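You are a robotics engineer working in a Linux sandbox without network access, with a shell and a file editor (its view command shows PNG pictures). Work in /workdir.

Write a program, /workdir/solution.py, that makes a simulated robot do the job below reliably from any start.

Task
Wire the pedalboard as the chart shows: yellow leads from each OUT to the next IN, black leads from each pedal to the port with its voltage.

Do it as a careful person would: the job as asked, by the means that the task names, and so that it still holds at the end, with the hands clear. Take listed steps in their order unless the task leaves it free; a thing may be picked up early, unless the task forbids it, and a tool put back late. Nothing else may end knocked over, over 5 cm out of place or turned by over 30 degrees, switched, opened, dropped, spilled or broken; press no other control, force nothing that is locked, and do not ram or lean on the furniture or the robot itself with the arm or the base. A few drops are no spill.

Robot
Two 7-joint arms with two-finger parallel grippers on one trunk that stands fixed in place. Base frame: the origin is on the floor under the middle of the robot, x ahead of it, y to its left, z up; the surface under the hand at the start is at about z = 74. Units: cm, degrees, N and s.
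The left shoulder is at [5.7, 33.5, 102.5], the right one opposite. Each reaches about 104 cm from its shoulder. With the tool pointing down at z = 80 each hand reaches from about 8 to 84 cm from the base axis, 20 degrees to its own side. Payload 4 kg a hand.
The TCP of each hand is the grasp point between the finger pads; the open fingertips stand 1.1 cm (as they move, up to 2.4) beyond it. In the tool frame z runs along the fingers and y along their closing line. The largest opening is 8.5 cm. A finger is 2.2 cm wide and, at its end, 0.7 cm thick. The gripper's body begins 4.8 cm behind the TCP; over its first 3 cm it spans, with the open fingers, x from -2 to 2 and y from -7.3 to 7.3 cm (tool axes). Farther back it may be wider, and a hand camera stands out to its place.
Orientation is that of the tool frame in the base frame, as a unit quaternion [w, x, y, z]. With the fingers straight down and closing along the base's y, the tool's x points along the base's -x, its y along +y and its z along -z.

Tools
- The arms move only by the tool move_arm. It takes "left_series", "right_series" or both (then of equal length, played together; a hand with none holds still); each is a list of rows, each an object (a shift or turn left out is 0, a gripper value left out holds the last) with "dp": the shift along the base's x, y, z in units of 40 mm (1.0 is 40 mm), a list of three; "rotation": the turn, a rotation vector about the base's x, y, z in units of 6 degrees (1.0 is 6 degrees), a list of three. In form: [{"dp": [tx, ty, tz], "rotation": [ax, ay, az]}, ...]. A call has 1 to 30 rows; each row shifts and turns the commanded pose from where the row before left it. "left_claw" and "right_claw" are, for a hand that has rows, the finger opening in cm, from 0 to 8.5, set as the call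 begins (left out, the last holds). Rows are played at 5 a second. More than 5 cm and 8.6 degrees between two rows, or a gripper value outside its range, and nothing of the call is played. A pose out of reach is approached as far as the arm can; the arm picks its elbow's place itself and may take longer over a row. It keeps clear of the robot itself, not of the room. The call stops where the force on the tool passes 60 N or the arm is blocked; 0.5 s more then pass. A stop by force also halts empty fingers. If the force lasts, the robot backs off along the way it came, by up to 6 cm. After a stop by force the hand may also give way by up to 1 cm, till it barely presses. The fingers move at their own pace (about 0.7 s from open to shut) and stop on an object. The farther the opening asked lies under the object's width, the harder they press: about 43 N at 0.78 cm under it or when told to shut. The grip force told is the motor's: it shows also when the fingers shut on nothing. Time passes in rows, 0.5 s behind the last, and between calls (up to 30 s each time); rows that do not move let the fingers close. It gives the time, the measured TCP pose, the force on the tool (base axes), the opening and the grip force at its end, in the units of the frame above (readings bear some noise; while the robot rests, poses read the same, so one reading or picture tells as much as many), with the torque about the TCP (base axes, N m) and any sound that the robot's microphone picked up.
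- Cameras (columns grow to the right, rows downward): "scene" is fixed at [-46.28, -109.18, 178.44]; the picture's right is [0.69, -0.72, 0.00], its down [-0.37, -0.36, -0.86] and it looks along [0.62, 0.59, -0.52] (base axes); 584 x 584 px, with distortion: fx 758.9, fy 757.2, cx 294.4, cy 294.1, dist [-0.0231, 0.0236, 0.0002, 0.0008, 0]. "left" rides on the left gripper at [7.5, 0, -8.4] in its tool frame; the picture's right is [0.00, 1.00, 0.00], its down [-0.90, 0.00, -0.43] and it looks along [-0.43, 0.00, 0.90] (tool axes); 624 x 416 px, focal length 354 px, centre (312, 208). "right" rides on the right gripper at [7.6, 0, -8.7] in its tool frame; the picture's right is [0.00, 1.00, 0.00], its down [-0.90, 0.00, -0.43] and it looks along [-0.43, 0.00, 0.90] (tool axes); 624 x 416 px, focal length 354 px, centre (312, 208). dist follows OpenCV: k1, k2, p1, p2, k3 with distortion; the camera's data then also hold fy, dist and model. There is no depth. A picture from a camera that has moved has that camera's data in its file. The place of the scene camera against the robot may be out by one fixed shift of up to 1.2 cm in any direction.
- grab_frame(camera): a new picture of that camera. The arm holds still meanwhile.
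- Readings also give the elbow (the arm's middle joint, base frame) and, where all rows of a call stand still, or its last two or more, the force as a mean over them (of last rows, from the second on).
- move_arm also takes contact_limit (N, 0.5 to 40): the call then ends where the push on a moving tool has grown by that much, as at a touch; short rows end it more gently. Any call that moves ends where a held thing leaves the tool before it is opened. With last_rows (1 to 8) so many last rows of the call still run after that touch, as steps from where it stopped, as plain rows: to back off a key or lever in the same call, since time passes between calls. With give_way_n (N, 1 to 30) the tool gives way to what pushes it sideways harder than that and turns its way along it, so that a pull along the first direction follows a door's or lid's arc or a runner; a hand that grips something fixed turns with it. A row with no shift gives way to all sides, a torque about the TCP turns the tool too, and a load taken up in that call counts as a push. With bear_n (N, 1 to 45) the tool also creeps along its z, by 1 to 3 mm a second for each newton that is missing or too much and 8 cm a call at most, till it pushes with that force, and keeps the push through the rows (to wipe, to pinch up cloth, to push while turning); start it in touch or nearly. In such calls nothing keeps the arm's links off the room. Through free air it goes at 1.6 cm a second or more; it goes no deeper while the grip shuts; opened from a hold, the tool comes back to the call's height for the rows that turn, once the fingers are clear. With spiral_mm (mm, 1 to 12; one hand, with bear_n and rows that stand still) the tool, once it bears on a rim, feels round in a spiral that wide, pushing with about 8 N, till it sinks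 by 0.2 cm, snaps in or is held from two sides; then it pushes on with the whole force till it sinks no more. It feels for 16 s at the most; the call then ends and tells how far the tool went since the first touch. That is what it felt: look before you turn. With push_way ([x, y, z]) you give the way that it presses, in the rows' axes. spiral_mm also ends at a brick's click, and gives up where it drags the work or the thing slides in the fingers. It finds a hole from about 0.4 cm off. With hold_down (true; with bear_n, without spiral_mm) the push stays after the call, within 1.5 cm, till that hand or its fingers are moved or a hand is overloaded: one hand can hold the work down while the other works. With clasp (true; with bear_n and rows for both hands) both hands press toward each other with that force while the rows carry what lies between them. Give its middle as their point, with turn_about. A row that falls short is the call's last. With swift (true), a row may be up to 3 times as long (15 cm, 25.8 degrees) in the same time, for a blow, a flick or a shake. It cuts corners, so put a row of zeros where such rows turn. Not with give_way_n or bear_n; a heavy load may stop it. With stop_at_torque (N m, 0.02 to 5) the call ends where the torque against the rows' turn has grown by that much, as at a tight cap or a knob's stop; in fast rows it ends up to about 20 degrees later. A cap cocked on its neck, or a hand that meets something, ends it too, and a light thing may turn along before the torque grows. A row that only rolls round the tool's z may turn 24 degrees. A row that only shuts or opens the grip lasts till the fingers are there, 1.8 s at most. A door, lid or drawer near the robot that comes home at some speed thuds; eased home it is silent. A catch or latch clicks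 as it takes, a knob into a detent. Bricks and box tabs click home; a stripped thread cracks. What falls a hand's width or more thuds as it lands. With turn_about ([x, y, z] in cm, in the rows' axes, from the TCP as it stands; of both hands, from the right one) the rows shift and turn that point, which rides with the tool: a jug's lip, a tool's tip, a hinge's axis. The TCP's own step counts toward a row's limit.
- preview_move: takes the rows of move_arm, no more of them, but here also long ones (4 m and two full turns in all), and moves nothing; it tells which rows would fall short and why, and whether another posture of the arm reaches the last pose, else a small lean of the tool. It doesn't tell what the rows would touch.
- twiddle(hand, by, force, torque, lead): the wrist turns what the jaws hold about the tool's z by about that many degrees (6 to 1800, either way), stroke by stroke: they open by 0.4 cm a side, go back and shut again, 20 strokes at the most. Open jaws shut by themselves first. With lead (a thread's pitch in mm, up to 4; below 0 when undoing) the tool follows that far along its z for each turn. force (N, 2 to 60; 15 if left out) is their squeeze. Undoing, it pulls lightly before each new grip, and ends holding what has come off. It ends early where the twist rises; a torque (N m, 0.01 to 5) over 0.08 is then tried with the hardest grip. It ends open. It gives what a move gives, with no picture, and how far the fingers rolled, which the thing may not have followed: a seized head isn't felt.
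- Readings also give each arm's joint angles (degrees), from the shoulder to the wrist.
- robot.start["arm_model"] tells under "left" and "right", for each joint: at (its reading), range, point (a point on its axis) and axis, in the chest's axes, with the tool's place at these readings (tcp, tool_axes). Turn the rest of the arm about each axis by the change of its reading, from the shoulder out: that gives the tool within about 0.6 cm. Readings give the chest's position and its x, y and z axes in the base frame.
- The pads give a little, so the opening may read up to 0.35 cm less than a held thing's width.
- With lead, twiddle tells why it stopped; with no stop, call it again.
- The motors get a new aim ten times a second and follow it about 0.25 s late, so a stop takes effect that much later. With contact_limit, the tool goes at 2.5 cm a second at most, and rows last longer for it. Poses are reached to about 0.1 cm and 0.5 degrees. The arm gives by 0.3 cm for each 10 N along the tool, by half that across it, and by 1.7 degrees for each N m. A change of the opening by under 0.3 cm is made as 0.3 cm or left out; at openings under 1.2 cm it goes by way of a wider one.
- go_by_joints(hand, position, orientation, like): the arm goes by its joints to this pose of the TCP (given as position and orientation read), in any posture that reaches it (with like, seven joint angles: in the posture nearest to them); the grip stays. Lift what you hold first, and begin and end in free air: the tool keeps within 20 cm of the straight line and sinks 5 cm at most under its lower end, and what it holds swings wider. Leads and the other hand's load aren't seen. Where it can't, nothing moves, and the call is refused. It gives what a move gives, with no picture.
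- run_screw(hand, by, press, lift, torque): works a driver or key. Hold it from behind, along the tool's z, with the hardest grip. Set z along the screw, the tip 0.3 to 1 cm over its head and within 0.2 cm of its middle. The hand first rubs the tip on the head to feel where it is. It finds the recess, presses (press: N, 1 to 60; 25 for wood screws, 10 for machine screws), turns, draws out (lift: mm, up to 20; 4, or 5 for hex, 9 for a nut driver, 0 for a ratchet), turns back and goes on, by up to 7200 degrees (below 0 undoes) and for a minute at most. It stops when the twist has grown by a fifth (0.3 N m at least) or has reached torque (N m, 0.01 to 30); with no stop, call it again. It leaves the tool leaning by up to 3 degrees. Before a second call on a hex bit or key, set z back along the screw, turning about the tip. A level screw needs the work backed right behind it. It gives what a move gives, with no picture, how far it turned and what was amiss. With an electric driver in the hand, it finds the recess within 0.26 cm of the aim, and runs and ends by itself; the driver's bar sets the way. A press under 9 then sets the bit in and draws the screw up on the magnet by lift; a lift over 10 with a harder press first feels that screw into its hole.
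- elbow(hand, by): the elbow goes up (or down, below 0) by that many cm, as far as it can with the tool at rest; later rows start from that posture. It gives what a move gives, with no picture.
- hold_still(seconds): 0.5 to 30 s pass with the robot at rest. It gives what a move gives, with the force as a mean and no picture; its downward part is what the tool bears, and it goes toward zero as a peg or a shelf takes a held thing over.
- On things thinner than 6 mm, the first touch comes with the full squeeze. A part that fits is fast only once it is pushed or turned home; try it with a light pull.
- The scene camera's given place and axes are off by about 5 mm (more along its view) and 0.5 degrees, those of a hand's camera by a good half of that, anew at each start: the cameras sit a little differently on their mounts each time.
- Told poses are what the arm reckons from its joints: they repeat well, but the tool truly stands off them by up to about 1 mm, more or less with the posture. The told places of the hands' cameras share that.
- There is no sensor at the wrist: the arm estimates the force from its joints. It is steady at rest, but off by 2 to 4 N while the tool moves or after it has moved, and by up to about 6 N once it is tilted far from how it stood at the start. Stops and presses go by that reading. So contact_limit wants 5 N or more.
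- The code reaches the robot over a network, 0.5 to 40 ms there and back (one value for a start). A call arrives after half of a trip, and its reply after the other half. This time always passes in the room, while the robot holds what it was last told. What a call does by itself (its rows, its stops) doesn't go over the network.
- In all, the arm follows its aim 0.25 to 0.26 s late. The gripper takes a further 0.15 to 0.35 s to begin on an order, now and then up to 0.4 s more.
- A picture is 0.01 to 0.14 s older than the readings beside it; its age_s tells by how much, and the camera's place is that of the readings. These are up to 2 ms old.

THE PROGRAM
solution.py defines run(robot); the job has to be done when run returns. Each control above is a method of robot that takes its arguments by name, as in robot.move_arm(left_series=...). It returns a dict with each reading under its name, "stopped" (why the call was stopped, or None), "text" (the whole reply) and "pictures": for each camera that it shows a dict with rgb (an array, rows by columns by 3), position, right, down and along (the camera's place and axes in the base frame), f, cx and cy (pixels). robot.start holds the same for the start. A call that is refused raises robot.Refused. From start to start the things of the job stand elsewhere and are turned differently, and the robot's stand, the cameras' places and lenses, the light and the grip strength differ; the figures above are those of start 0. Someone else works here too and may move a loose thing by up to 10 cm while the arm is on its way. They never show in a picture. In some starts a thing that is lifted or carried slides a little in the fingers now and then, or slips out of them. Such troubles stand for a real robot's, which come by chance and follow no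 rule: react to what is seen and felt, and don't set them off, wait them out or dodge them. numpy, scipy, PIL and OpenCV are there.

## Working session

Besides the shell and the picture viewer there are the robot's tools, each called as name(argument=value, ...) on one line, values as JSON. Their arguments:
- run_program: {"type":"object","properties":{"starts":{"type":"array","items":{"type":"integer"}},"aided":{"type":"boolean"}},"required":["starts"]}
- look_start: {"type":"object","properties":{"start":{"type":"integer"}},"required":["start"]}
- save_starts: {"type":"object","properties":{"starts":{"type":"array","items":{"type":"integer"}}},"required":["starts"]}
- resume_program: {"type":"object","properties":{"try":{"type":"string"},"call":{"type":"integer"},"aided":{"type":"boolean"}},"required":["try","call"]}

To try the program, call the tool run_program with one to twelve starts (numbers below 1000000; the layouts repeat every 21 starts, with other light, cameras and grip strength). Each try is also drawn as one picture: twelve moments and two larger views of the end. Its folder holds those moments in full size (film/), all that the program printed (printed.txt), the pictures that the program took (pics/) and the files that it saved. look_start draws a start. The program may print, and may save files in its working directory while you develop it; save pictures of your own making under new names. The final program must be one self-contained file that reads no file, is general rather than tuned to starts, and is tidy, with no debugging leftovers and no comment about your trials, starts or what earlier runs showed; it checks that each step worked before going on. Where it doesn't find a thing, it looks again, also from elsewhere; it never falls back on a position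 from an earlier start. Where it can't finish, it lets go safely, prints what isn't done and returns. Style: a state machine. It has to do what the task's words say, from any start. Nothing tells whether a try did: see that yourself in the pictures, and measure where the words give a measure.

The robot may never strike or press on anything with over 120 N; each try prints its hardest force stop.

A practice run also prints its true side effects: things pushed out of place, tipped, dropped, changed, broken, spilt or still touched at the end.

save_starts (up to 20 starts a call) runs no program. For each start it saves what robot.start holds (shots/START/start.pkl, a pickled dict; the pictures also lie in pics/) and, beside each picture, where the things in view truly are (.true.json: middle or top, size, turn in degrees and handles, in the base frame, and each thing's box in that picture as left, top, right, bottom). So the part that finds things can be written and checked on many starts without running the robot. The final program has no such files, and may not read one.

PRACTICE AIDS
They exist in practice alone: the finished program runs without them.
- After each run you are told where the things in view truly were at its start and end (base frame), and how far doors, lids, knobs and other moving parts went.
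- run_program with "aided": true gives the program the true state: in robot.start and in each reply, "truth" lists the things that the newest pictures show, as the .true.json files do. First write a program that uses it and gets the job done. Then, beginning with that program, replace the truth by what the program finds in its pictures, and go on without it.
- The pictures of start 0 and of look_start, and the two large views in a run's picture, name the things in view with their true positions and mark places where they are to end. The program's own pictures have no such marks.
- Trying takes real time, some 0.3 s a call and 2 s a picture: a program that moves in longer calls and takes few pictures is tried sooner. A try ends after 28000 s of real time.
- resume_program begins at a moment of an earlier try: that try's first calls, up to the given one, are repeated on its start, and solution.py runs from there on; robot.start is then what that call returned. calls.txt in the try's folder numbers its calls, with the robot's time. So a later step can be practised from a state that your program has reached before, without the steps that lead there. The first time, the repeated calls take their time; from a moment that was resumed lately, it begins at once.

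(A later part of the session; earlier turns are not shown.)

```bash
cd /workdir; cp -r src tmp/src_v4; python3 tmp/br.py 019_start{24,26,28,29,32,34,35,38,39,42,48,51}
```

```text
== 019_start24
1 rB(-5,-48,y-83)>(-10,-56,y-92) | 2 rY(-4,-6,y-84)R>(-8,-59,y-90) | 3 rY(-12,1,y-89)t12>greenIN | 4 lY(-16,40,y89)>(-8,52,y77) | 5 lY(-15,12,y91)t12>blueOUT spi rock | 6 lY(-16,20,y-106)t12>blueIN rock rock rock !SEAT | 7 lY(-15,39,y84)t12>redOUT rock | 8 lB(-17,-7,y92)t6>red9V | 9 rB(-17,-4,y-92)t12>grey9V | 10 rB(-14,-10,y91)t20>blue12V | 11 rB(-15,-17,y-89)t12>grey12V | 12 rB(-9,-19,y88)t12>grey18V | 13 rB(-14,-31,y-87)t12>green18V | 14 rY(-7,-26,y88)t20>greenOUT | 15 rY(-16,-42,y-90)t20>brownIN rock
== 019_start26
1 rB(-12,-45,y-92)>(-13,-55,y-93) | 2 rB(-7,-49,y-93)>(-9,-54,y-96) | 3 rY(-6,6,y-80)>(-10,-58,y-91) | 4 rYc(-5,-6,y70)>(-8,4,y83) | 5 rY(-8,11,y88)t12>blueOUT | 6 rYc(-16,-7,y-102)>(-13,-10,y-102) | 7 rY(-15,-14,y-85)t12>greenIN rock | 8 lY(-17,35,y92)t12>redOUT rock | 9 lY(-17,-1,y-84)t12>blueIN | 10 rB(-19,-12,y95)t28>red9V | 11 rB(-16,-4,y-89)t12>grey9V | 12 rBc(-14,-34,y71)>(-14,-25,y94) | 13 rB(-7,-21,y13)t12>blue12V !LOOK | 14 rY(-9,-19,y93)t-24>(-12,-16,y92) | 15 rB(-7,-21,y19)t20>blue12V | 16 rY(-11,-48,y-91)>(-13,-57,y-89) | 17 rB(-12,-16,y-87)t12>grey12V !CARRY | 18 rB@(-2,13,y0)t12>(-16,-52,y-104) POP | 19 rB(-12,-17,y82)t20>blue12V spi | 20 rB(-15,-16,y-109)t12>grey12V | 21 rB(-5,-17,y93)R>(-9,-18,y90) | 22 rB(-9,-18,y92)t12>grey18V | 23 rY(-13,-24,y92)R>(-16,-24,y95) | 24 rB(-11,-31,y-82)t12>green18V | 25 rY(-16,-24,y95)t20>greenOUT | 26 rY(-18,-41,y-96)t20>brownIN
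== 019_start28
1 rB(-15,-47,y-96)>(-15,-54,y-95) | 2 rB(-9,-46,y-92)>(-12,-59,y-95) | 3 rY(-12,2,y-89)>(-7,-59,y-88) | 4 rY(-7,3,y-90)t6>greenIN | 5 lY(-6,26,y76)>(-9,49,y84) | 6 lYc(-9,10,y77)>(-13,10,y98) | 7 lY(-13,14,y91)t12>blueOUT | 8 lY(-10,17,y-90)t12>blueIN | 9 lY(-15,40,y84)t12>redOUT | 10 lB(-18,-0,y89)t12>red9V | 11 rB(-16,-4,y-90)t12>grey9V | 12 rB(-12,-18,y85)t20>blue12V | 13 rB(-16,-16,y-93)t12>grey12V spi !WITHDRAW | 14 rB@(-2,-5,y0)t12>grey12V !WITHDRAW | 15 rB(-13,-17,y-90)t20>grey12V | 16 rY(-10,-26,y97)R>(-13,-26,y101) | 17 rB(-9,-22,y90)t12>grey18V | 18 rY(-11,-24,y105)R>(-16,-30,y112) | 19 rB(-10,-32,y-88)t12>green18V | 20 rY(-17,-30,y111)t20>greenOUT | 21 rY(-14,-42,y-81)t20>brownIN rock
== 019_start29
1 rB(-8,-43,y-84)>(-15,-58,y-94) | 2 rB(-3,-51,y-79)>(-10,-59,y-92) | 3 rB(-3,-41,y-89)t12T>(-12,-53,y-100) | 4 rY(-3,10,y-95)R>(-8,-59,y-93) | 5 rY(-7,3,y-90)t12>greenIN rock rock rock !SEAT | 6 rY@(-3,-12,y0)t12>greenIN | 7 lY(-15,36,y90)>(-16,52,y92) | 8 lY(-13,13,y83)t12>blueOUT | 9 lY(-15,19,y-89)t12>blueIN rock | 10 lY(-19,38,y102)t12>redOUT | 11 rB(-12,-21,y85)t28>red9V spi !WITHDRAW | 12 lB(-17,24,y74)t12>red9V | 13 rB(-15,-5,y-86)t12>grey9V | 14 rYc(-8,-31,y84)>(-7,-35,y91) ? | 15 rB(-9,-22,y88)t12>blue12V ? | 16 rB(-14,-17,y-88)t12>grey12V ? | 17 rB(-6,-16,y90)t12>grey18V | 18 rY(-11,-27,y109)R>(-16,-29,y110) | 19 rB(-10,-33,y-89)t12>green18V | 20 rY(-17,-29,y111)t20>greenOUT rock | 21 rY(-14,-42,y-83)t20>brownIN rock
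== 019_start32
1 rB(1,-47,y-78)>(-16,-58,y-104) | 2 rBc(-6,-28,y-80)t-34T>(-7,-50,y-89) !GRASP | 3 rBc(-6,-29,y-78)t-44T>(-13,-52,y-94) !GRASP | 4 rBc(-6,-28,y-80)t-34T>(-7,-50,y-89) !GRASP | 5 rBc(-6,-29,y-78)t-34T>(-12,-47,y-93) !GRASP | 6 rBc(-6,-28,y-78)t-44T>(-13,-52,y-94) !GRASP | 7 rBc(-6,-29,y-79)t-44T>(-7,-50,y-88) !GRASP | 8 rBc(-6,-27,y-84)t-44T>(-7,-45,y-88) !LOOK | 9 rBc(-6,-28,y-77)t-34T>(-12,-47,y-93) !GRASP | 10 lY(-13,8,y-92)t20>greenIN rock | 11 lY(-16,13,y90)t12>blueOUT ? | 12 rY(-4,1,y-90)R>(-10,-56,y-93) !CARRY ? | 13 rYc(-6,-3,y-84)>(-10,-52,y-93) ? | 14 lYc(-7,15,y-98)>(-13,17,y-106) | 15 lY(-14,8,y-100)t12>blueIN | 16 lY(-9,41,y64)t12>redOUT !CARRY | 17 lY(-9,42,y72)t20>redOUT | 18 lB(-14,2,y133)t24T>(-16,13,y103) | 19 lB(-16,13,y100)t12>red9V | 20 lB(-12,-4,y-80)t12>grey9V spi !WITHDRAW | 21 lB(-3,3,y-41)t28>grey9V !CARRY | 22 lBc(-7,5,y-25)>(-14,2,y-101) | 23 lB(-15,-3,y-89)t20>grey9V | 24 lB(-18,-7,y95)t12>blue12V | 25 lB(-16,-15,y-92)t12>grey12V spi !WITHDRAW | 26 rB(-15,-17,y-98)t12>grey12V | 27 rB(-9,-12,y92)t20>grey18V | 28 rY(-12,-21,y88)R>(-7,-19,y85) | 29 rY(-10,-51,y-96)>(-9,-56,y-92) | 30 rB(-12,-30,y-90)t12>green18V | 31 rY(-8,-24,y87)t20>greenOUT rock | 32 rY(-17,-40,y-90)t20>brownIN
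== 019_start34
1 rB(-9,-36,y-97)t-34>(-11,-52,y-95) ? | 2 lYc(-3,29,y-81)t-44T>(-7,24,y-81) ? | 3 lYc(-4,10,y-75)t24>(-9,-10,y-91) !LOOK ? | 4 lYc(-5,10,y-74)t-34T>(-10,-16,y-92) !LOOK ? | 5 lYc(-6,20,y-72)>(-11,13,y-72) ? | 6 rYc(-7,3,y-63)>(-6,-49,y-88) !LOOK ? | 7 rYc(-8,6,y-66)t12>(-8,-44,y-89) !GRASP ? | 8 rYc(-7,4,y-70)>(-6,-49,y-88) ? | 9 rY(-9,7,y-87)t12>greenIN rock rock rock !SEAT ? | 10 rYc(-9,-10,y-39)>(-11,-4,y-82) !CARRY ? | 11 lY(-15,15,y89)R>(-12,26,y100) !CARRY ? | 12 lYc(-14,10,y95)>(-10,21,y98) !CARRY ? | 13 rB(-7,-16,y86)>(-9,-19,y88) ? | 14 rYc(-9,-7,y-60)>(-9,-17,y-81) !CARRY ? | 15 rYc(-4,-9,y3)>(-8,-8,y-71) !GRASP ? | 16 lYc(-13,6,y99)>(-9,44,y98) !GRASP ? | 17 lY(-15,14,y105)t12>(-12,50,y100) !CARRY ? | 18 lY(-15,17,y99)t12>(-12,32,y100) !CARRY ? | 19 rYc(-7,-10,y-58)t12>(-11,-30,y-87) !CARRY ? | 20 rYc(-8,-7,y-69)t12>(-11,-24,y-86) !CARRY !UNHOOK ? | 21 rY(-14,13,y99)t12>blueOUT ? | 22 rYc(-8,-5,y-88)>(-8,-9,y-84) !CARRY ? | 23 rY(-8,-9,y-81)t20>greenIN !LOOK ? | 24 rYc(-5,-11,y-16)>(-8,-9,y-84) !CARRY ? | 25 rYc(-5,-11,y-10)t-12>(-8,-9,y-84) !LOOK ? | 26 lY@(-2,12,y0)t12>(-11,47,y97) POP !CARRY ? | 27 lY(-9,18,y61)>(-11,30,y97) !CARRY ? | 28 lY(-9,17,y58)t12>blueOUT ? | 29 rYc(-8,-10,y-66)t-12>(-10,-5,y-92) !CARRY ? | 30 rY(-5,-10,y13)t6>greenIN ? ?
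== 019_start35
1 rB(-10,-40,y-98)t12>(-15,-51,y-103) | 2 rB(-9,-48,y-98)>(-10,-51,y-100) | 3 rY(-13,5,y-91)>(-13,-56,y-91) | 4 lY(-7,7,y-93)t28>greenIN | 5 lY(-17,40,y97)>(-7,55,y88) | 6 lY(-11,17,y83)t12>blueOUT | 7 lY(-10,23,y-92)t12>blueIN | 8 lY(-15,43,y86)t12>redOUT | 9 lB(-16,0,y92)t12>red9V | 10 lB(-15,-1,y-89)t12>grey9V | 11 rB(-7,-15,y77)t28>blue12V | 12 rY(-14,-46,y-86)>(-15,-54,y-90) | 13 rB(-14,-14,y-86)t12>grey12V | 14 rBc(-6,-23,y74)t-34T>(-9,-22,y88) | 15 rB(-5,-15,y65)t28>grey18V | 16 rB(-12,-28,y-85)t12>green18V | 17 rY(-15,-22,y90)t20>greenOUT | 18 rY(-19,-38,y-98)t20>brownIN
== 019_start38
1 rB(-11,-46,y-89)>(-15,-55,y-94) | 2 rB(-3,-41,y-88)T>(-10,-54,y-98) | 3 rB(-18,-37,y-97)>(-18,-60,y-94) | 4 rY(-3,7,y-95)R>(-12,-58,y-94) | 5 rY(-10,3,y-94)t12>greenIN | 6 lY(-14,13,y83)t12>blueOUT | 7 lY(-18,3,y-94)t12>blueIN | 8 lY(-16,39,y80)t12>redOUT | 9 rB(-12,-19,y86)>(-12,12,y88) | 10 lB(-11,13,y86)t12>red9V | 11 rB(-14,-4,y-86)t12>grey9V | 12 rB(-15,-23,y87)t20>blue12V | 13 rB(-15,-16,y-91)t12>grey12V | 14 rB(-4,-17,y81)R>(-9,-15,y88) | 15 rB(-8,-15,y86)t12>grey18V | 16 rYc(-12,-36,y85)>(-16,-36,y85) | 17 rB(-9,-31,y-84)t12>green18V | 18 rY(-15,-25,y78)t20>greenOUT | 19 rY(-19,-40,y-99)t20>brownIN rock
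== 019_start39
1 rB(-11,-41,y-88)>(-12,-55,y-90) | 2 rB(-7,-50,y-93)>(-8,-54,y-94) | 3 lY(-2,43,y80)>(-9,40,y80) | 4 rY(-6,7,y-79)>(-9,-58,y-89) | 5 lY(-12,37,y95)>(-16,53,y104) | 6 rY(-12,-14,y-94)t12>greenIN rock rock rock !SEAT | 7 lY(-15,13,y110)t12>blueOUT | 8 rY(-5,-14,y-78)t28>greenIN rock | 9 lY(-7,21,y-73)t12>blueIN rock | 10 lY(-19,39,y102)t12>redOUT | 11 lB(-17,0,y93)t12>red9V | 12 rB(-14,-4,y-87)t12>grey9V | 13 rBc(-14,-27,y73)>(-15,-24,y94) | 14 rB(-15,-17,y98)t20>blue12V | 15 rB(-16,-15,y-92)t12>grey12V | 16 rB(-6,-17,y93)>(-9,-16,y92) | 17 rB(-9,-16,y95)t12>grey18V | 18 rYc(-11,-37,y90)>(-16,-36,y90) | 19 rB(-9,-31,y-81)t12>green18V | 20 rY(-15,-25,y85)t20>greenOUT | 21 rY(-18,-41,y-95)t20>brownIN
== 019_start42
1 rB(-7,-41,y-87)t-34>(-15,-54,y-98) | 2 rB(-5,-37,y-111)t-24>(-10,-54,y-97) | 3 rY(-4,11,y-93)R>(-9,-59,y-92) | 4 lY(-8,8,y-93)t28>greenIN rock rock ? | 5 lY(-14,12,y82)t12>blueOUT | 6 lY(-18,6,y-94)t12>blueIN ? | 7 lY(-16,40,y89)t12>redOUT | 8 rB(-10,-18,y82)>(-16,-5,y93) | 9 lB(-16,-4,y91)t12>red9V | 10 lB(-15,-4,y-88)t12>grey9V spi !WITHDRAW | 11 lB(-4,1,y-58)t20>grey9V | 12 rB(-10,-54,y-104)R>(-16,-59,y-108) | 13 rB(-2,-57,y-74)>(-7,-59,y-95) | 14 rB(-7,-59,y-97)>(-7,-54,y-96) | 15 rBc(-4,-50,y-117)T>(-7,-49,y-96) | 16 rB(-6,-23,y82)R>(-15,-0,y90) | 17 lB(-15,0,y86)t12>blue12V | 18 rBc(-11,-13,y-85)>(-14,-11,y-101) | 19 rB(-15,-15,y-95)t12>grey12V | 20 rY(-11,-52,y-80)>(-12,-59,y-89) | 21 rBc(-8,-15,y32)>(-12,-19,y92) | 22 rB(-12,-12,y99)t12>grey18V | 23 rB(-11,-31,y-84)t12>green18V | 24 rY(-14,-26,y97)t20>greenOUT | 25 rY(-16,-42,y-89)t20>brownIN rock
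== 019_start48
1 lB(-7,-44,y-91)t-44T>(-13,-47,y-101) | 2 lYc(-3,39,y-95)>(-8,35,y-95) | 3 lYc(-5,17,y-75)t24>(-10,-40,y-91) | 4 lY(-11,9,y-91)t12>greenIN | 5 lY(-15,47,y89)>(-9,60,y80) | 6 lY(-14,20,y85)t28>blueOUT rock | 7 lY(-15,28,y-101)t12>blueIN | 8 lY(-15,47,y86)t12>redOUT | 9 lB(-14,4,y84)t28>grey18V | 10 lB(-17,-23,y-97)t12>green18V | 11 lBc(-14,-7,y101)t-24T>(-15,1,y92) | 12 lBc(-17,-1,y92)t-12T>(-14,6,y88) ? | 13 lB(-15,-21,y-85)t-34T>(-16,-45,y-100) ? | 14 lBc(-19,-19,y139)T>(-15,-17,y89) !LOOK ? | 15 lBc(-20,-19,y145)t12T>(-15,-21,y89) !LOOK ? | 16 lBc(-20,-19,y142)t-12T>(-15,10,y89) !LOOK ? | 17 lB(-6,-11,y80)t12>red9V ? | 18 lY(-10,-28,y-85)t24>(-10,-38,y-83) ? | 19 lY(-14,-6,y98)T>(-15,-9,y100) ? | 20 lB(-14,1,y-90)t12>grey9V ? | 21 lBc(-20,-19,y142)T>(-15,1,y88) !LOOK ? | 22 lYc(-12,-24,y88)T>(-8,-25,y88) ? | 23 lBc(-19,-19,y139)t24T>(-15,-15,y88) !LOOK ? | 24 lBc(-20,-19,y148)t12T>(-15,-21,y89) !LOOK ? | 25 lBc(-20,-19,y145)t-12T>(-9,-21,y76) !LOOK ? | 26 lBc(-15,-39,y-101)t24>(-12,-42,y-73) ? | 27 lBc(-20,-22,y134)T>(-14,-25,y98) !LOOK ? | 28 lBc(-20,-22,y134)t12T>(-14,6,y92) !LOOK ? | 29 lBc(-20,-22,y134)t-12T>(-14,-19,y96) !LOOK ? | 30 lBc(-20,-22,y131)T>(-14,-25,y98) !LOOK ? | 31 lBc(-20,-22,y131)t24T>(-14,4,y93) !LOOK ? | 32 lBc(-20,-22,y134)t12T>(-14,-13,y95) !LOOK ? | 33 lBc(-20,-22,y134)t-12T>(-14,-19,y96) !LOOK ? | 34 lBc(-20,-22,y134)T>(-9,-21,y87) !LOOK ? | 35 lBc(-20,-22,y131)t24T>(-8,-25,y84) !LOOK ? | 36 lBc(-20,-22,y134)t12T>(-14,-25,y98) !LOOK ? | 37 lBc(-20,-22,y134)t-12T>(-14,4,y93) !LOOK ? | 38 lBc(-20,-22,y134)T>(-14,-19,y96) !LOOK ? | 39 lBc(-20,-22,y134)t24T>(-14,-25,y98) !LOOK ? | 40 lBc(-20,-22,y134)t12T>(-14,4,y93) !LOOK ? | 41 lBc(-20,-22,y134)t-12T>(-14,-13,y95) !LOOK ? | 42 lY(-12,-12,y107)T>(-15,-11,y104) ? | 43 lBc(-20,-22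,y134)T>(-9,-21,y87) !LOOK ? | 44 lBc(-20,-22,y134)t24T>(-8,-25,y84) !LOOK ? | 45 lBc(-20,-22,y134)t12T>(-14,-25,y98) !LOOK ? | 46 lBc(-20,-22,y131)t-12T>(-14,4,y93) !LOOK ? TIME LIMIT
== 019_start51
1 rB(-6,-44,y-89)>(-7,-53,y-91) | 2 rY(-8,4,y-99)t-12>(-16,-57,y-94) | 3 lY(-12,3,y-87)t20>greenIN | 4 lY(-16,42,y92)>(-16,54,y92) | 5 lY(-13,14,y84)t12>blueOUT rock | 6 lY(-16,21,y-89)t12>blueIN | 7 lY(-19,40,y101)t12>redOUT | 8 lB(-17,1,y100)t12>red9V | 9 rY(-17,-33,y-92)>(-15,-53,y-93) | 10 lB(-13,-5,y-90)t12>grey9V | 11 rB(-6,-16,y93)>(-15,7,y97) | 12 lB(-15,8,y87)t12>blue12V | 13 rBc(-10,-11,y-87)t-24>(-14,-9,y-100) | 14 lB(-14,-15,y-92)t12>grey12V | 15 rB(-7,-12,y80)t20>grey18V | 16 rY(-13,-21,y86)R>(-16,-20,y92) | 17 rB(-12,-30,y-88)t12>green18V | 18 rY(-17,-20,y94)t20>greenOUT | 19 rY(-18,-40,y-97)t20>brownIN
```

```bash
cd /workdir; python3 tmp/lg.py 019_start24 6 | cut -c1-260; grep -n "INSPECT\|plugged" runs/019_start24/log.txt | tail -40 | cut -c1-150
```

```text
MOVE 6 left yellow Plug(-15.75 20.03 0.70 y-106 p0 m0.98) tilt12 turn0 roll0 -> blue IN (-10 18 y-53) (-6 15 y0) (-6 15 y0)
#130 t=246.8 l[-21.64 24.7 15.45] [-106 12 0] op2.24 F[0 0 1] r[-28.66 -38.59 36.05] [0 5 0] op2.28 F[-1 0 0]
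#131 pic 42 left LOOK
#132 t=248.8 l[-15.07 21.71 9.56] [-106 12 0] op2.24 F[-1 1 2] r[-28.76 -38.57 36.06] [0 5 0] op2.28 F[-1 0 0]
#133 pic 43 left LOOK
   seen Plug(-15.59 20.01 0.70 y-107 p0 m0.98)
#134 t=251.7 l[-15.53 20.61 4.3 ] [-106 12 0] op2.24 F[1 1 1] {cl: 14.0}
#135 t=254.3 l[-15.37 20.62 2.85] [-107 12 0] op2.24 F[-1 -1 1] {cl: 6.0} STOP stopped in row 10 (left hand): touch
#136 t=255.0 l[-15.4 20.64 2.96] [-107 12 0] op2.24 F[-1 -1 1]
#137 t=256.1 l[-15.4 20.64 2.96] [-107 12 0] op1.39 F[-1 -1 1]
#138 t=264.1 l[-6.22 15.18 6.09] [0 12 0] op1.39 F[-2 1 2] {cl: 14.0}
#139 pic 44 left AIM
#140 t=264.8 l[-5.84 15.14 6.12] [0 12 0] op1.39 F[1 0 1]
   slide 0.12
#141 t=267.2 l[-4.23 15.15 6.23] [0 12 0] op1.39 F[-2 3 2] {cl: 10.0} STOP stopped in row 8 (left hand): touch
   depth 1.09
#142 t=268.8 l[-4.09 15.15 6.23] [0 12 0] op1.39 F[-1 1 2] {cl: 14.0} STOP stopped in row 6 (left hand): touch
#143 t=271.0 l[-3.78 15.15 6.25] [0 12 0] op1.39 F[-6 2 6] {bear: 11.0}
#144 t=272.5 l[-3.59 15.14 6.32] [0 11 0] op1.39 F[-3 -1 2] {cl: 14.0} STOP stopped in row 4 (left hand): touch
#145 t=274.3 l[-3.45 15.17 6.32] [0 11 0] op1.39 F[-3 0 3] {cl: 22.0} STOP stopped in row 6 (left hand): touch
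#146 t=276.4 l[-3.15 15.16 6.36] [0 11 0] op1.39 F[-14 4 9] {bear: 18.0}
#147 t=278.7 l[-1.47 15.2 6.24] [0 11 0] op1.36 F[-21 6 10] {cl: 22.0}
#148 t=279.4 l[-1.48 15.2 6.23] [0 11 0] op1.36 F[-14 5 8]
#149 t=281.6 l[-1.48 15.19 6.19] [0 11 0] op1.36 F[-15 4 7] {bear: 18.0}
#150 t=282.5 l[-1.46 15.19 6.2 ] [0 10 0] op1.36 F[-23 6 9] {cl: 22.0}
#151 t=283.2 l[-1.47 15.19 6.2 ] [0 11 0] op1.36 F[-14 3 6]
SEAT -> LET_GO cpu 0.0 SETBACK
   depth 3.80
#152 t=283.9 l[-1.48 15.19 6.19] [0 11 0] op1.36 F[-1 1 2]
#153 t=285.1 l[-1.53 15.27 6.08] [0 12 0] op2.24 F[-2 1 1]
#154 t=288.5 l[-2.94 15.14 13.13] [0 12 0] op2.24 F[0 1 2] {cl: 14.0}
#155 t=290.1 l[-3.41 15.21 18.67] [0 12 0] op2.24 F[0 1 2] r[-28.67 -38.55 36.06] [0 5 0] op2.28 F[0 0 1]
#156 pic 45 left INSPECT
   plugged {} 3
#157 t=292.3 l[-25.05 17.04 41.01] [0 8 0] op2.24 F[-1 -1 1] r[-25.04 -28.91 41.07] [0 8 0] op2.28 F[-1 -1 0]
#158 pic 46 left SURVEY
#159 pic 47 right SURVEY
S6 edges [-21.   56.  -63.8] ok=True
      yellow blue IN(-1.55 15.14 4.10 y0 p0 m1.00) Plug(-14.90 39.34 0.70 y84 p0 m0.98)
      yellow Plug(-7.11 -59.16 0.70 y-88 p0 m0.98) Plug(-7.35 -26.51 0.70 y88 p0 m0.98)
      black Plug(-8.78 -19.34 0.55 y88 p0 m0.96) Plug(-10.47 -56.38 0.55 y-94 p0 m0.94)
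      black Plug(-15.85 -44.20 0.55 y-88 p0 m0.94) Plug(-17.31 -7.05 0.55 y92 p0 m0.95)
      black Plug(-13.55 -9.54 0.55 y91 p0 m0.96) Plug(-12.87 -46.64 0.55 y-89 p0 m0.95)
629:   #357 pic 99 right INSPECT 
630:INSPECT -> SURVEY cpu 0.1 
631:   plugged {} 12
637:PLAN -> INSPECT cpu 0.0 
639:   #362 pic 102 left INSPECT 
640:INSPECT -> INSPECT cpu 0.1 
641:   plugged {} 12
643:   #364 pic 103 left INSPECT 
644:INSPECT -> INSPECT cpu 0.1 
645:   plugged {} 12
647:   #366 pic 104 left INSPECT 
648:INSPECT -> INSPECT cpu 0.1 
649:   plugged {} 12
651:   #368 pic 105 left INSPECT 
652:INSPECT -> INSPECT cpu 0.1 
653:   plugged {} 12
655:   #370 pic 106 left INSPECT 
656:INSPECT -> INSPECT cpu 0.1 
657:   plugged {} 12
659:   #372 pic 107 left INSPECT 
660:INSPECT -> INSPECT cpu 0.1 
661:   plugged {} 12
663:   #374 pic 108 left INSPECT 
664:INSPECT -> INSPECT cpu 0.1 
665:   plugged {} 12
667:   #376 pic 109 right INSPECT 
668:INSPECT -> INSPECT cpu 0.1 
669:   plugged {} 12
671:   #378 pic 110 right INSPECT 
672:INSPECT -> INSPECT cpu 0.1 
673:   plugged {} 12
675:   #380 pic 111 right INSPECT 
676:INSPECT -> INSPECT cpu 0.1 
677:   plugged {} 12
679:   #382 pic 112 right INSPECT 
680:INSPECT -> INSPECT cpu 0.1 
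681:   plugged {} 12
683:   #384 pic 113 right INSPECT 
684:INSPECT -> SURVEY cpu 0.1 
685:   plugged {} 12
```

```bash
cd /workdir; python3 tmp/lg.py 019_start34 9-10 | cut -c1-260; cat tmp/sv.py tmp/mm.py
```

```text
MOVE 9 right yellow Plug(-8.94 7.20 0.70 y-87 p0 m0.98) tilt12 turn0 roll0 -> green IN (-9 -3 y-90) (-9 -3 y-90) (-6 -10 y0) (-6 -10 y0)
#192 t=348.3 l[-28.81 52.51 36.01] [0 5 0] op1.36 F[-1 -1 1] r[-16.03 9.79 15.39] [-87 12 0] op2.27 F[0 -1 3]
#193 pic 86 right LOOK
#194 t=349.6 l[-28.82 52.37 36.03] [0 5 0] op1.36 F[-1 -1 0] r[-8.88 9.02 9.53] [-87 12 0] op2.27 F[2 2 2]
#195 pic 87 right LOOK
   seen Plug(-8.90 7.49 0.70 y-87 p0 m0.99)
#196 t=352.6 r[-8.95 8.08 4.2 ] [-87 12 0] op2.27 F[2 2 4] {cl: 14.0}
#197 t=355.5 r[-8.91 8.2 2.67] [-87 12 0] op2.27 F[1 -1 3] {cl: 6.0} STOP stopped in row 11 (right hand): touch
#198 t=356.2 r[-8.94 8.2 2.77] [-87 12 0] op2.27 F[2 -1 2]
#199 t=357.7 r[-8.93 8.2 2.79] [-87 12 0] op1.40 F[1 -1 2]
#200 t=369.0 r[-6.18 -9.94 6.08] [0 12 0] op1.40 F[1 1 2] {cl: 14.0}
#201 pic 88 right AIM
#202 t=369.7 r[-5.92 -9.95 6.11] [0 12 0] op1.40 F[1 1 2]
   slide 0.20
#203 t=371.9 r[-4.27 -9.93 6.12] [0 12 0] op1.40 F[-5 2 3] {cl: 10.0}
#204 t=372.6 r[-4.28 -9.93 6.1 ] [0 12 0] op1.40 F[1 4 1]
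   depth 1.11
#205 t=374.3 r[-3.52 -9.89 6.19] [0 12 0] op1.40 F[-9 0 6] {cl: 14.0}
#206 t=375.0 r[-3.54 -9.9 6.18] [0 12 0] op1.40 F[0 2 4]
#207 t=376.8 r[-3.37 -9.91 6.25] [0 12 0] op1.40 F[-2 1 3] {cl: 22.0} STOP stopped in row 7 (right hand): touch
#208 t=378.9 r[-3.17 -9.88 6.25] [0 11 0] op1.40 F[-16 -1 8] {bear: 18.0}
#209 t=381.3 r[-1.56 -9.9 6.37] [0 10 0] op1.40 F[-25 -1 13] {cl: 22.0}
#210 t=382.0 r[-1.57 -9.9 6.37] [0 11 0] op1.40 F[-18 -1 10]
#211 t=384.1 r[-1.58 -9.89 6.37] [0 11 0] op1.40 F[-13 -1 9] {bear: 18.0}
#212 t=385.0 r[-1.57 -9.89 6.38] [0 11 0] op1.40 F[-23 -2 12] {cl: 22.0}
#213 t=385.7 r[-1.58 -9.89 6.38] [0 11 0] op1.40 F[-14 0 9]
#214 t=387.8 r[-1.59 -9.89 6.38] [0 11 0] op1.40 F[-16 -1 10] {bear: 18.0}
#215 t=388.8 r[-1.57 -9.9 6.39] [0 11 0] op1.40 F[-25 -2 12] {cl: 22.0}
#216 t=389.5 r[-1.58 -9.9 6.38] [0 11 0] op1.40 F[-17 -1 11]
SEAT -> LET_GO cpu 0.0 SETBACK
   depth 3.78
#217 t=390.2 r[-1.64 -9.9 6.4 ] [0 12 0] op1.40 F[0 2 6]
#218 t=391.4 r[-1.65 -9.91 6.13] [0 12 0] op2.27 F[1 2 4]
#219 t=395.6 r[-3.16 -9.87 13.12] [0 12 0] op2.27 F[2 -1 2] {cl: 14.0}
#220 t=396.5 l[-28.86 52.41 35.92] [0 5 0] op1.36 F[0 -1 2] r[-3.53 -9.92 18.71] [0 12 0] op2.27 F[1 2 2]
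#221 pic 89 right INSPECT
   plugged {} 0
#222 t=399.5 l[-24.97 20.02 41.02] [0 8 0] op1.36 F[-1 -2 0] r[-24.94 -26.02 41.02] [0 8 0] op2.27 F[0 2 2]
#223 pic 90 left SURVEY
#224 pic 91 right SURVEY
#225 t=402.7 l[-24.92 28.76 40.99] [0 8 0] op1.36 F[-1 -1 1] r[-25.03 -17.18 41.04] [0 8 0] op2.27 F[1 1 0]
#226 pic 92 left SURVEY
#227 pic 93 right SURVEY
#228 t=408.3 l[-25.04 7.92 41.02] [0 8 0] op1.36 F[-1 -1 1] r[-24.9 -38.02 41.07] [0 8 0] op2.27 F[1 2 2]
#229 pic 94 left SURVEY
#230 pic 95 right SURVEY
S9 edges [-16.6  57.9 -61.3] ok=False
      yellow Plug(-6.26 -22.76 0.70 y87 p0 m0.98) Plug(-5.99 -55.45 0.70 y-88 p0 m0.98)
      yellow Plug(-14.04 14.97 0.70 y84 p0 m0.97) Plug(-3.46 -13.63 0.27 y-36 p0 m0.00)
      yellow Plug(-16.27 38.55 0.70 y90 p0 m0.97) Plug(-16.18 5.57 0.27 y-90 p0 m0.00)
      black Plug(-12.62 -13.78 0.55 y103 p0 m0.96) Plug(-4.25 -49.99 0.55 y-78 p0 m0.94)
      black Plug(-10.20 -52.67 0.55 y-95 p0 m0.95) Plug(-7.36 -15.65 0.55 y86 p0 m0.92)
      black Plug(-15.92 -3.17 0.55 y88 p0 m0.93) Plug(-17.52 -40.24 0.18 y-98 p0 m0.00)
MOVE 10 right yellow Piece(-8.78 -9.78 0.27 y-39 p0 m1.00) tilt0 turn0 roll0 -> lay (-11 -4 y-82) (-11 -4 y-82)
#232 t=416.7 l[-28.79 52.44 36. ] [0 5 0] op1.36 F[0 0 1] r[-13.37 -15.33 15.35] [-39 0 0] op1.48 F[1 1 1]
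#233 pic 96 right LOOK
#234 t=418.7 l[-28.9 52.34 35.98] [0 5 0] op1.36 F[0 0 1] r[-8. -8.2 9.58] [-31 0 0] op1.48 F[2 1 3]
#235 pic 97 right LOOK
   seen Piece(-9.61 -8.31 3.18 y-39 p15 m0.96)
#236 t=422.0 r[-10.18 -7.65 6.3 ] [-39 15 0] op1.48 F[0 -1 4] {cl: 14.0}
#237 t=424.1 r[-10.19 -7.95 4.75] [-39 15 0] op1.48 F[1 1 3] {cl: 6.0}
#238 t=425.5 r[-10.12 -7.87 4.85] [-39 15 0] op0.36 F[1 -1 2]
#239 t=428.1 r[-9.78 -7.64 7.84] [-49 12 1] op0.36 F[5 0 -3] {cl: 14.0} STOP stopped in row 5 (right hand): touch
#240 t=429.0 r[-9.71 -8.08 8.02] [-49 0 0] op0.36 F[6 0 -1] {cl: 14.0}
CARRY -> LAY_DOWN cpu 0.0 SETBACK
#241 t=431.4 r[-9.78 -7.88 3.67] [-49 0 0] op0.36 F[5 -1 3] {cl: 14.0}
#242 t=432.7 r[-9.85 -7.91 3.64] [-49 1 0] op1.36 F[-1 2 4]
#243 t=436.1 r[-11.59 -7.85 10.4 ] [-49 0 0] op1.36 F[2 0 3] {cl: 14.0}
#244 t=438.7 l[-25.05 19.83 40.98] [0 8 0] op1.36 F[1 -1 1] r[-25.03 -26.18 41.01] [0 8 0] op1.36 F[0 2 2]
#245 pic 98 left SURVEY
#246 pic 99 right SURVEY
#247 t=442.2 l[-24.92 28.91 41.03] [0 8 0] op1.36 F[-1 0 2] r[-24.93 -17.21 40.96] [0 8 0] op1.36 F[1 -1 2]
#248 pic 100 left SURVEY
#249 pic 101 right SURVEY
#250 t=447.8 l[-25.07 7.94 41.16] [0 8 0] op1.36 F[-1 -1 2] r[-25. -38.11 41.02] [0 8 0] op1.36 F[2 0 1]
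#251 pic 102 left SURVEY
#252 pic 103 right SURVEY
S10 edges [-16.6  57.9 -61.3] ok=False
      yellow Plug(-5.97 -55.35 0.70 y-88 p0 m0.98) Plug(-6.30 -22.71 0.70 y87 p0 m0.98)
      yellow Plug(-16.28 38.76 0.70 y90 p0 m0.97) Plug(-16.14 5.93 0.27 y-90 p0 m0.00)
      yellow Plug(-15.20 15.40 0.70 y89 p0 m0.88) Plug(-4.29 -14.41 0.27 y-43 p0 m0.00)
      black Plug(-12.64 -13.73 0.55 y103 p0 m0.96) Plug(-4.23 -49.93 0.55 y-78 p0 m0.95)
      black Plug(-7.40 -15.61 0.55 y86 p0 m0.92) Plug(-10.17 -52.59 0.55 y-95 p0 m0.95)
      black Plug(-15.92 -3.24 0.55 y88 p0 m0.93) Plug(-17.62 -40.03 0.17 y-98 p0 m0.00)
"""sv.py run:move,move ... : stitched top views of the survey BEFORE each move, with the traced leads and the move"""
import sys,re; sys.path.insert(0,'/workdir/tmp')
from dat import *
ims=[]
for a in sys.argv[1:]:
    run,ms=a.split(':'); L=open(f'/workdir/runs/{run}/log.txt').read().split('\n')
    for m in ms.split(','):
        i=next((i for i,l in enumerate(L) if l.startswith(f'MOVE {m} ')),len(L)-1); j=max(k for k in range(i) if re.match(r'S\d+ ',L[k])); n=int(L[j].split()[0][1:])
        k=j-1; idx=[]
        while not re.match(r'(LET_GO|INSPECT|READ_CHART|PLAN) ->',L[k]):
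            g=re.search(r'pic (\d+) \w+ SURVEY',L[k]); idx+=[int(g[1])] if g else []; k-=1
        P=[pic(raw(run,x)) for x in sorted(idx)[:2]]; D=pickle.load(open(f'/workdir/runs/{run}/s{n:03d}.pkl','rb')); v0=D['sockets']['grey','18V'][1]
        c=1/6.2; pts=S.grid(np.array([5,v0+60,0.4]),-c*S.INWARD,-c*S.LEFTWARD,int(34/c),int(124/c)); im=np.zeros(pts.shape[:2]+(3,),np.float32)
        for p in P:
            sel=(p.shows(pts)&((pts[...,1]>v0-4)==(p.hand=='left')))|(p.shows(pts)&(im.sum(-1)==0)); im[sel]=p.sample(p.rgb,pts)[sel]
        im=np.ascontiguousarray(im[...,::-1].astype(np.uint8)); C=lambda p:(int((v0+60-p[1])/c),int((5-p[0])/c))
        for q,l in enumerate(D['leads']):
            col=[(255,0,0),(0,150,0),(0,0,255)][q%3]
            for p in l['course'][::2]: cv2.circle(im,C(p),1,col,-1)
            for p in l['plugs']: cv2.circle(im,C(p['middle']),9 if p['match'] else 4,col,1)
        g=re.match(r'MOVE.*?\((\S+) (\S+) .*',L[i])
        if g:
            st=re.findall(r'\((\S+) (\S+) y\S+\)',L[i]); path=[(float(g[1]),float(g[2]))]+[(float(a),float(b)) for a,b in st]
            for a,b in zip(path,path[1:]): cv2.arrowedLine(im,C(a),C(b),(255,0,255),1,tipLength=5/max(np.hypot(*np.subtract(C(a),C(b))),5))
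        cv2.putText(im,run.split('start')[1]+':'+m+' p%d'%min(idx),(4,14),0,.5,(255,0,255),2); ims.append(im)
while len(ims)%2: ims.append(ims[0]*0)
cv2.imwrite('/workdir/tmp/v.png',np.vstack([np.hstack(ims[i:i+2]) for i in range(0,len(ims),2)]))
import sys,pickle,cv2,numpy as np
# usage: mm.py cols scale run:idx,idx ...
cols=int(sys.argv[1]); sc=float(sys.argv[2]); ims=[]
for a in sys.argv[3:]:
    run,idx=a.split(':')
    for i in idx.split(','):
        d=pickle.load(open(f'runs/{run}/p{int(i):03d}.pkl','rb')); im=np.ascontiguousarray(d['rgb'][:,:,::-1])
        if d['cam']!='scene': im=cv2.rotate(im,cv2.ROTATE_180)
        else: im=cv2.resize(im[97:486],(624,416))
        im=cv2.resize(im,None,fx=sc,fy=sc,interpolation=cv2.INTER_CUBIC if sc>1 else cv2.INTER_AREA)
        cv2.putText(im,run.split('start')[-1]+':'+i+' '+d['cam'][0]+' '+str(d.get('tag','')),(5,18),0,.55,(255,0,255),2); ims.append(im)
while len(ims)%cols: ims.append(np.zeros_like(ims[0]))
cv2.imwrite('tmp/v.png',np.vstack([np.hstack(ims[i:i+cols]) for i in range(0,len(ims),cols)]))
```

```bash
cd /workdir; cat tmp/t_insp.py; cat tmp/t_ins.py; python3 tmp/t_insp.py -a 019_start24 | head -30;  python3 tmp/t_insp.py -a 019_start34; python3 tmp/mm.py 2 1.2 019_start24:44,45 019_start34:88,89
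```

```text
"""replays INSPECT pictures: match, short, socket seen, truth"""
import sys,re; sys.path.insert(0,'/workdir/tmp')
from t_look2 import *
only='-a' not in sys.argv
for run in [a for a in sys.argv[1:] if a[0]!='-']:
    job=jobof(run,0); L=open(f'runs/{run}/log.txt').read()
    for i in map(int,re.findall(r'pic (\d+) \w+ INSPECT',L)):
        p=pic(raw(run,i))
        c=p.ground(p.centre+[0,354*np.tan(np.radians(10))],4.1)
        best=None
        for so in job.sockets.values():
            d=min(abs(so.v+a-c[1]) for a in (0,))
            if best is None or d<best[0]: best=(d,so)
        last=locals().get('last'); 
        so=best[1]
        if re.search(r'pic \d+ \w+ INSPECT ?\n[^\n]*\n *#\d+ pic %d '%i,L): so=last
        last=so
        try: kind=job.kind_in(so)
        except StopIteration: continue
        m,s=S.plug_in(S.TopView(p,job.board,so.mouth-4*S.INWARD,(7.,9.),cell=0.06),kind,so)
        seen=[round(float(x.v-so.v),2) for x in S.sight_sockets(p) if abs(x.v-so.v)<1]
        T=[p.F.local(t['centre']) for t in p.d['truth'] or [] if 'plug' in t['name']]; T=[t.round(2) for t in T if S.gap(t,so.mouth)<3.5 and abs(t[1]-so.v)<1.5]
        if not only or m<0.9 or s>0.25: print(run[9:],i,so,kind.name,'m%.2f s%.2f'%(m,s),'hole',seen,T)
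import sys,re,glob
kind=sys.argv[1]; runs=sorted(sum([glob.glob('/workdir/runs/'+a+'*') for a in sys.argv[2:]],[]))
for run in runs:
    T=open(run+'/log.txt').read().split('MOVE ')[1:]
    for t in T:
        h=t.split('\n')[0]
        if kind not in h or '-> lay' in h or 'CARRY -> AIM' not in t: continue
        body=t[t.index('CARRY -> AIM'):]; body=re.split(r'-> (LET_GO|WITHDRAW)',body)[0]
        P=re.findall(r'#\d+ t=\S+ move [lr]\[(\S+) +(\S+) +(\S+) ?\] \[ ?(\S+) (\S+) (\S+)\] op\S+ F\[(\S+) (\S+) (\S+)\](.*)',body)
        if not P: continue
        u0,v0,h0=map(float,P[0][:3]); s=''
        for p in P[1:7]:
            tag='S' if "'bear_n': 9" in p[9] else 'R' if 'bear_n' in p[9] else 'p' if 'contact' in p[9] else None
            if tag: s+=' %s%.2f'%(tag,float(p[0])-u0-0.6)+('(%.2f,%.2f)'%(float(p[1])-v0,float(p[2])-h0) if tag=='S' else '')+('|' if 'STOP' in p[9] else '[%s]'%p[6])+('SNAP' if 'snap' in p[9] else '')
        ok='snap' in body
        print(run[-2:],h.split()[0],h.split()[1][0],re.search(r'tilt(\S+)',h)[1],h.split('-> ')[1].split(' (')[0].replace(' ',''),'p'+re.search(r'seen.* p(\S+)',t)[1],'sl'+re.search(r'slide (\S+)',t)[1],s,'' if ok else 'FAIL')
24 29 green IN yellow m0.99 s-0.20 hole [] [array([ -0.67, -12.53,   4.17])]
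24 39 blue OUT yellow m0.97 s-0.10 hole [] [array([-0.51,  9.2 ,  4.34])]
24 45 blue IN yellow m0.98 s0.30 hole [] [array([-1.06, 15.39,  4.34])]
24 51 red OUT yellow m0.98 s-0.10 hole [] [array([-0.6 , 21.2 ,  4.34])]
24 57 red 9V black m0.90 s0.00 hole [] [array([-1.63, 24.29,  4.24])]
24 63 grey 9V black m0.96 s0.00 hole [] [array([-1.76,  1.97,  4.07])]
24 69 blue 12V black m0.88 s0.20 hole [] [array([-1.82, 11.96,  4.07])]
24 75 grey 12V black m0.95 s0.00 hole [] [array([-1.71, -5.63,  4.17])]
24 81 grey 18V black m0.93 s0.10 hole [] []
24 87 green 18V black m0.93 s-0.10 hole [] []
24 93 green OUT yellow m0.98 s-0.20 hole [] [array([ -0.63, -18.73,   4.17])]
24 99 brown IN yellow m0.98 s-0.20 hole [] [array([ -0.59, -26.03,   4.17])]
24 102 red 9V black m0.92 s0.00 hole [] [array([-1.63, 24.29,  4.24])]
24 103 red OUT yellow m0.99 s-0.10 hole [] [array([-0.6 , 21.2 ,  4.34])]
24 104 blue IN yellow m0.97 s0.30 hole [] [array([-1.06, 15.39,  4.34])]
24 105 blue 12V black m0.89 s0.00 hole [] [array([-1.53, 12.29,  4.24])]
24 106 blue OUT yellow m0.97 s-0.30 hole [] [array([-0.51,  9.2 ,  4.34])]
24 107 grey 9V black m0.93 s-0.10 hole [] [array([-1.46,  2.29,  4.24])]
24 108 grey 18V black m0.92 s-0.20 hole [] []
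24 109 grey 12V black m0.96 s0.00 hole [] [array([-1.71, -5.63,  4.17])]
24 110 green IN yellow m0.98 s-0.10 hole [] [array([ -0.67, -12.53,   4.17])]
24 111 green 18V black m0.88 s-0.10 hole [] []
24 112 green OUT yellow m0.99 s-0.20 hole [] [array([ -0.63, -18.73,   4.17])]
24 113 brown IN yellow m0.98 s-0.20 hole [] [array([ -0.59, -26.03,   4.17])]
34 89 green IN yellow m0.98 s1.00 hole [-0.11] [array([-1.65, -9.93,  4.2 ])]
34 187 blue OUT yellow m0.98 s0.20 hole [] [array([-0.66, 11.47,  4.2 ])]
34 226 blue OUT yellow m0.03 s1.50 hole [0.07] []
34 244 blue OUT yellow m0.98 s-0.10 hole [] [array([-0.46, 11.83,  4.08])]
34 262 green IN yellow m0.98 s0.00 hole [] [array([-0.65, -9.93,  4.2 ])]
34 269 red 9V black m0.22 s-0.30 hole [0.14] []
34 270 red OUT yellow m0.09 s-0.10 hole [0.16] []
34 271 blue IN yellow m0.05 s1.20 hole [0.02] []
34 272 blue 12V black m0.22 s-0.30 hole [0.06] []
34 273 blue OUT yellow m0.99 s-0.10 hole [] [array([-0.46, 11.83,  4.08])]
34 274 grey 9V black m0.16 s-0.30 hole [-0.12] []
34 275 grey 18V black m0.23 s-0.10 hole [0.07] []
34 276 grey 12V black m0.18 s-0.30 hole [-0.1] []
34 277 green IN yellow m0.98 s0.00 hole [] [array([-0.65, -9.93,  4.2 ])]
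34 278 green 18V black m0.33 s-0.30 hole [-0.01] []
34 279 green OUT yellow m0.01 s2.10 hole [-0.11] []
34 280 brown IN yellow m0.01 s-0.10 hole [0.2] []
```

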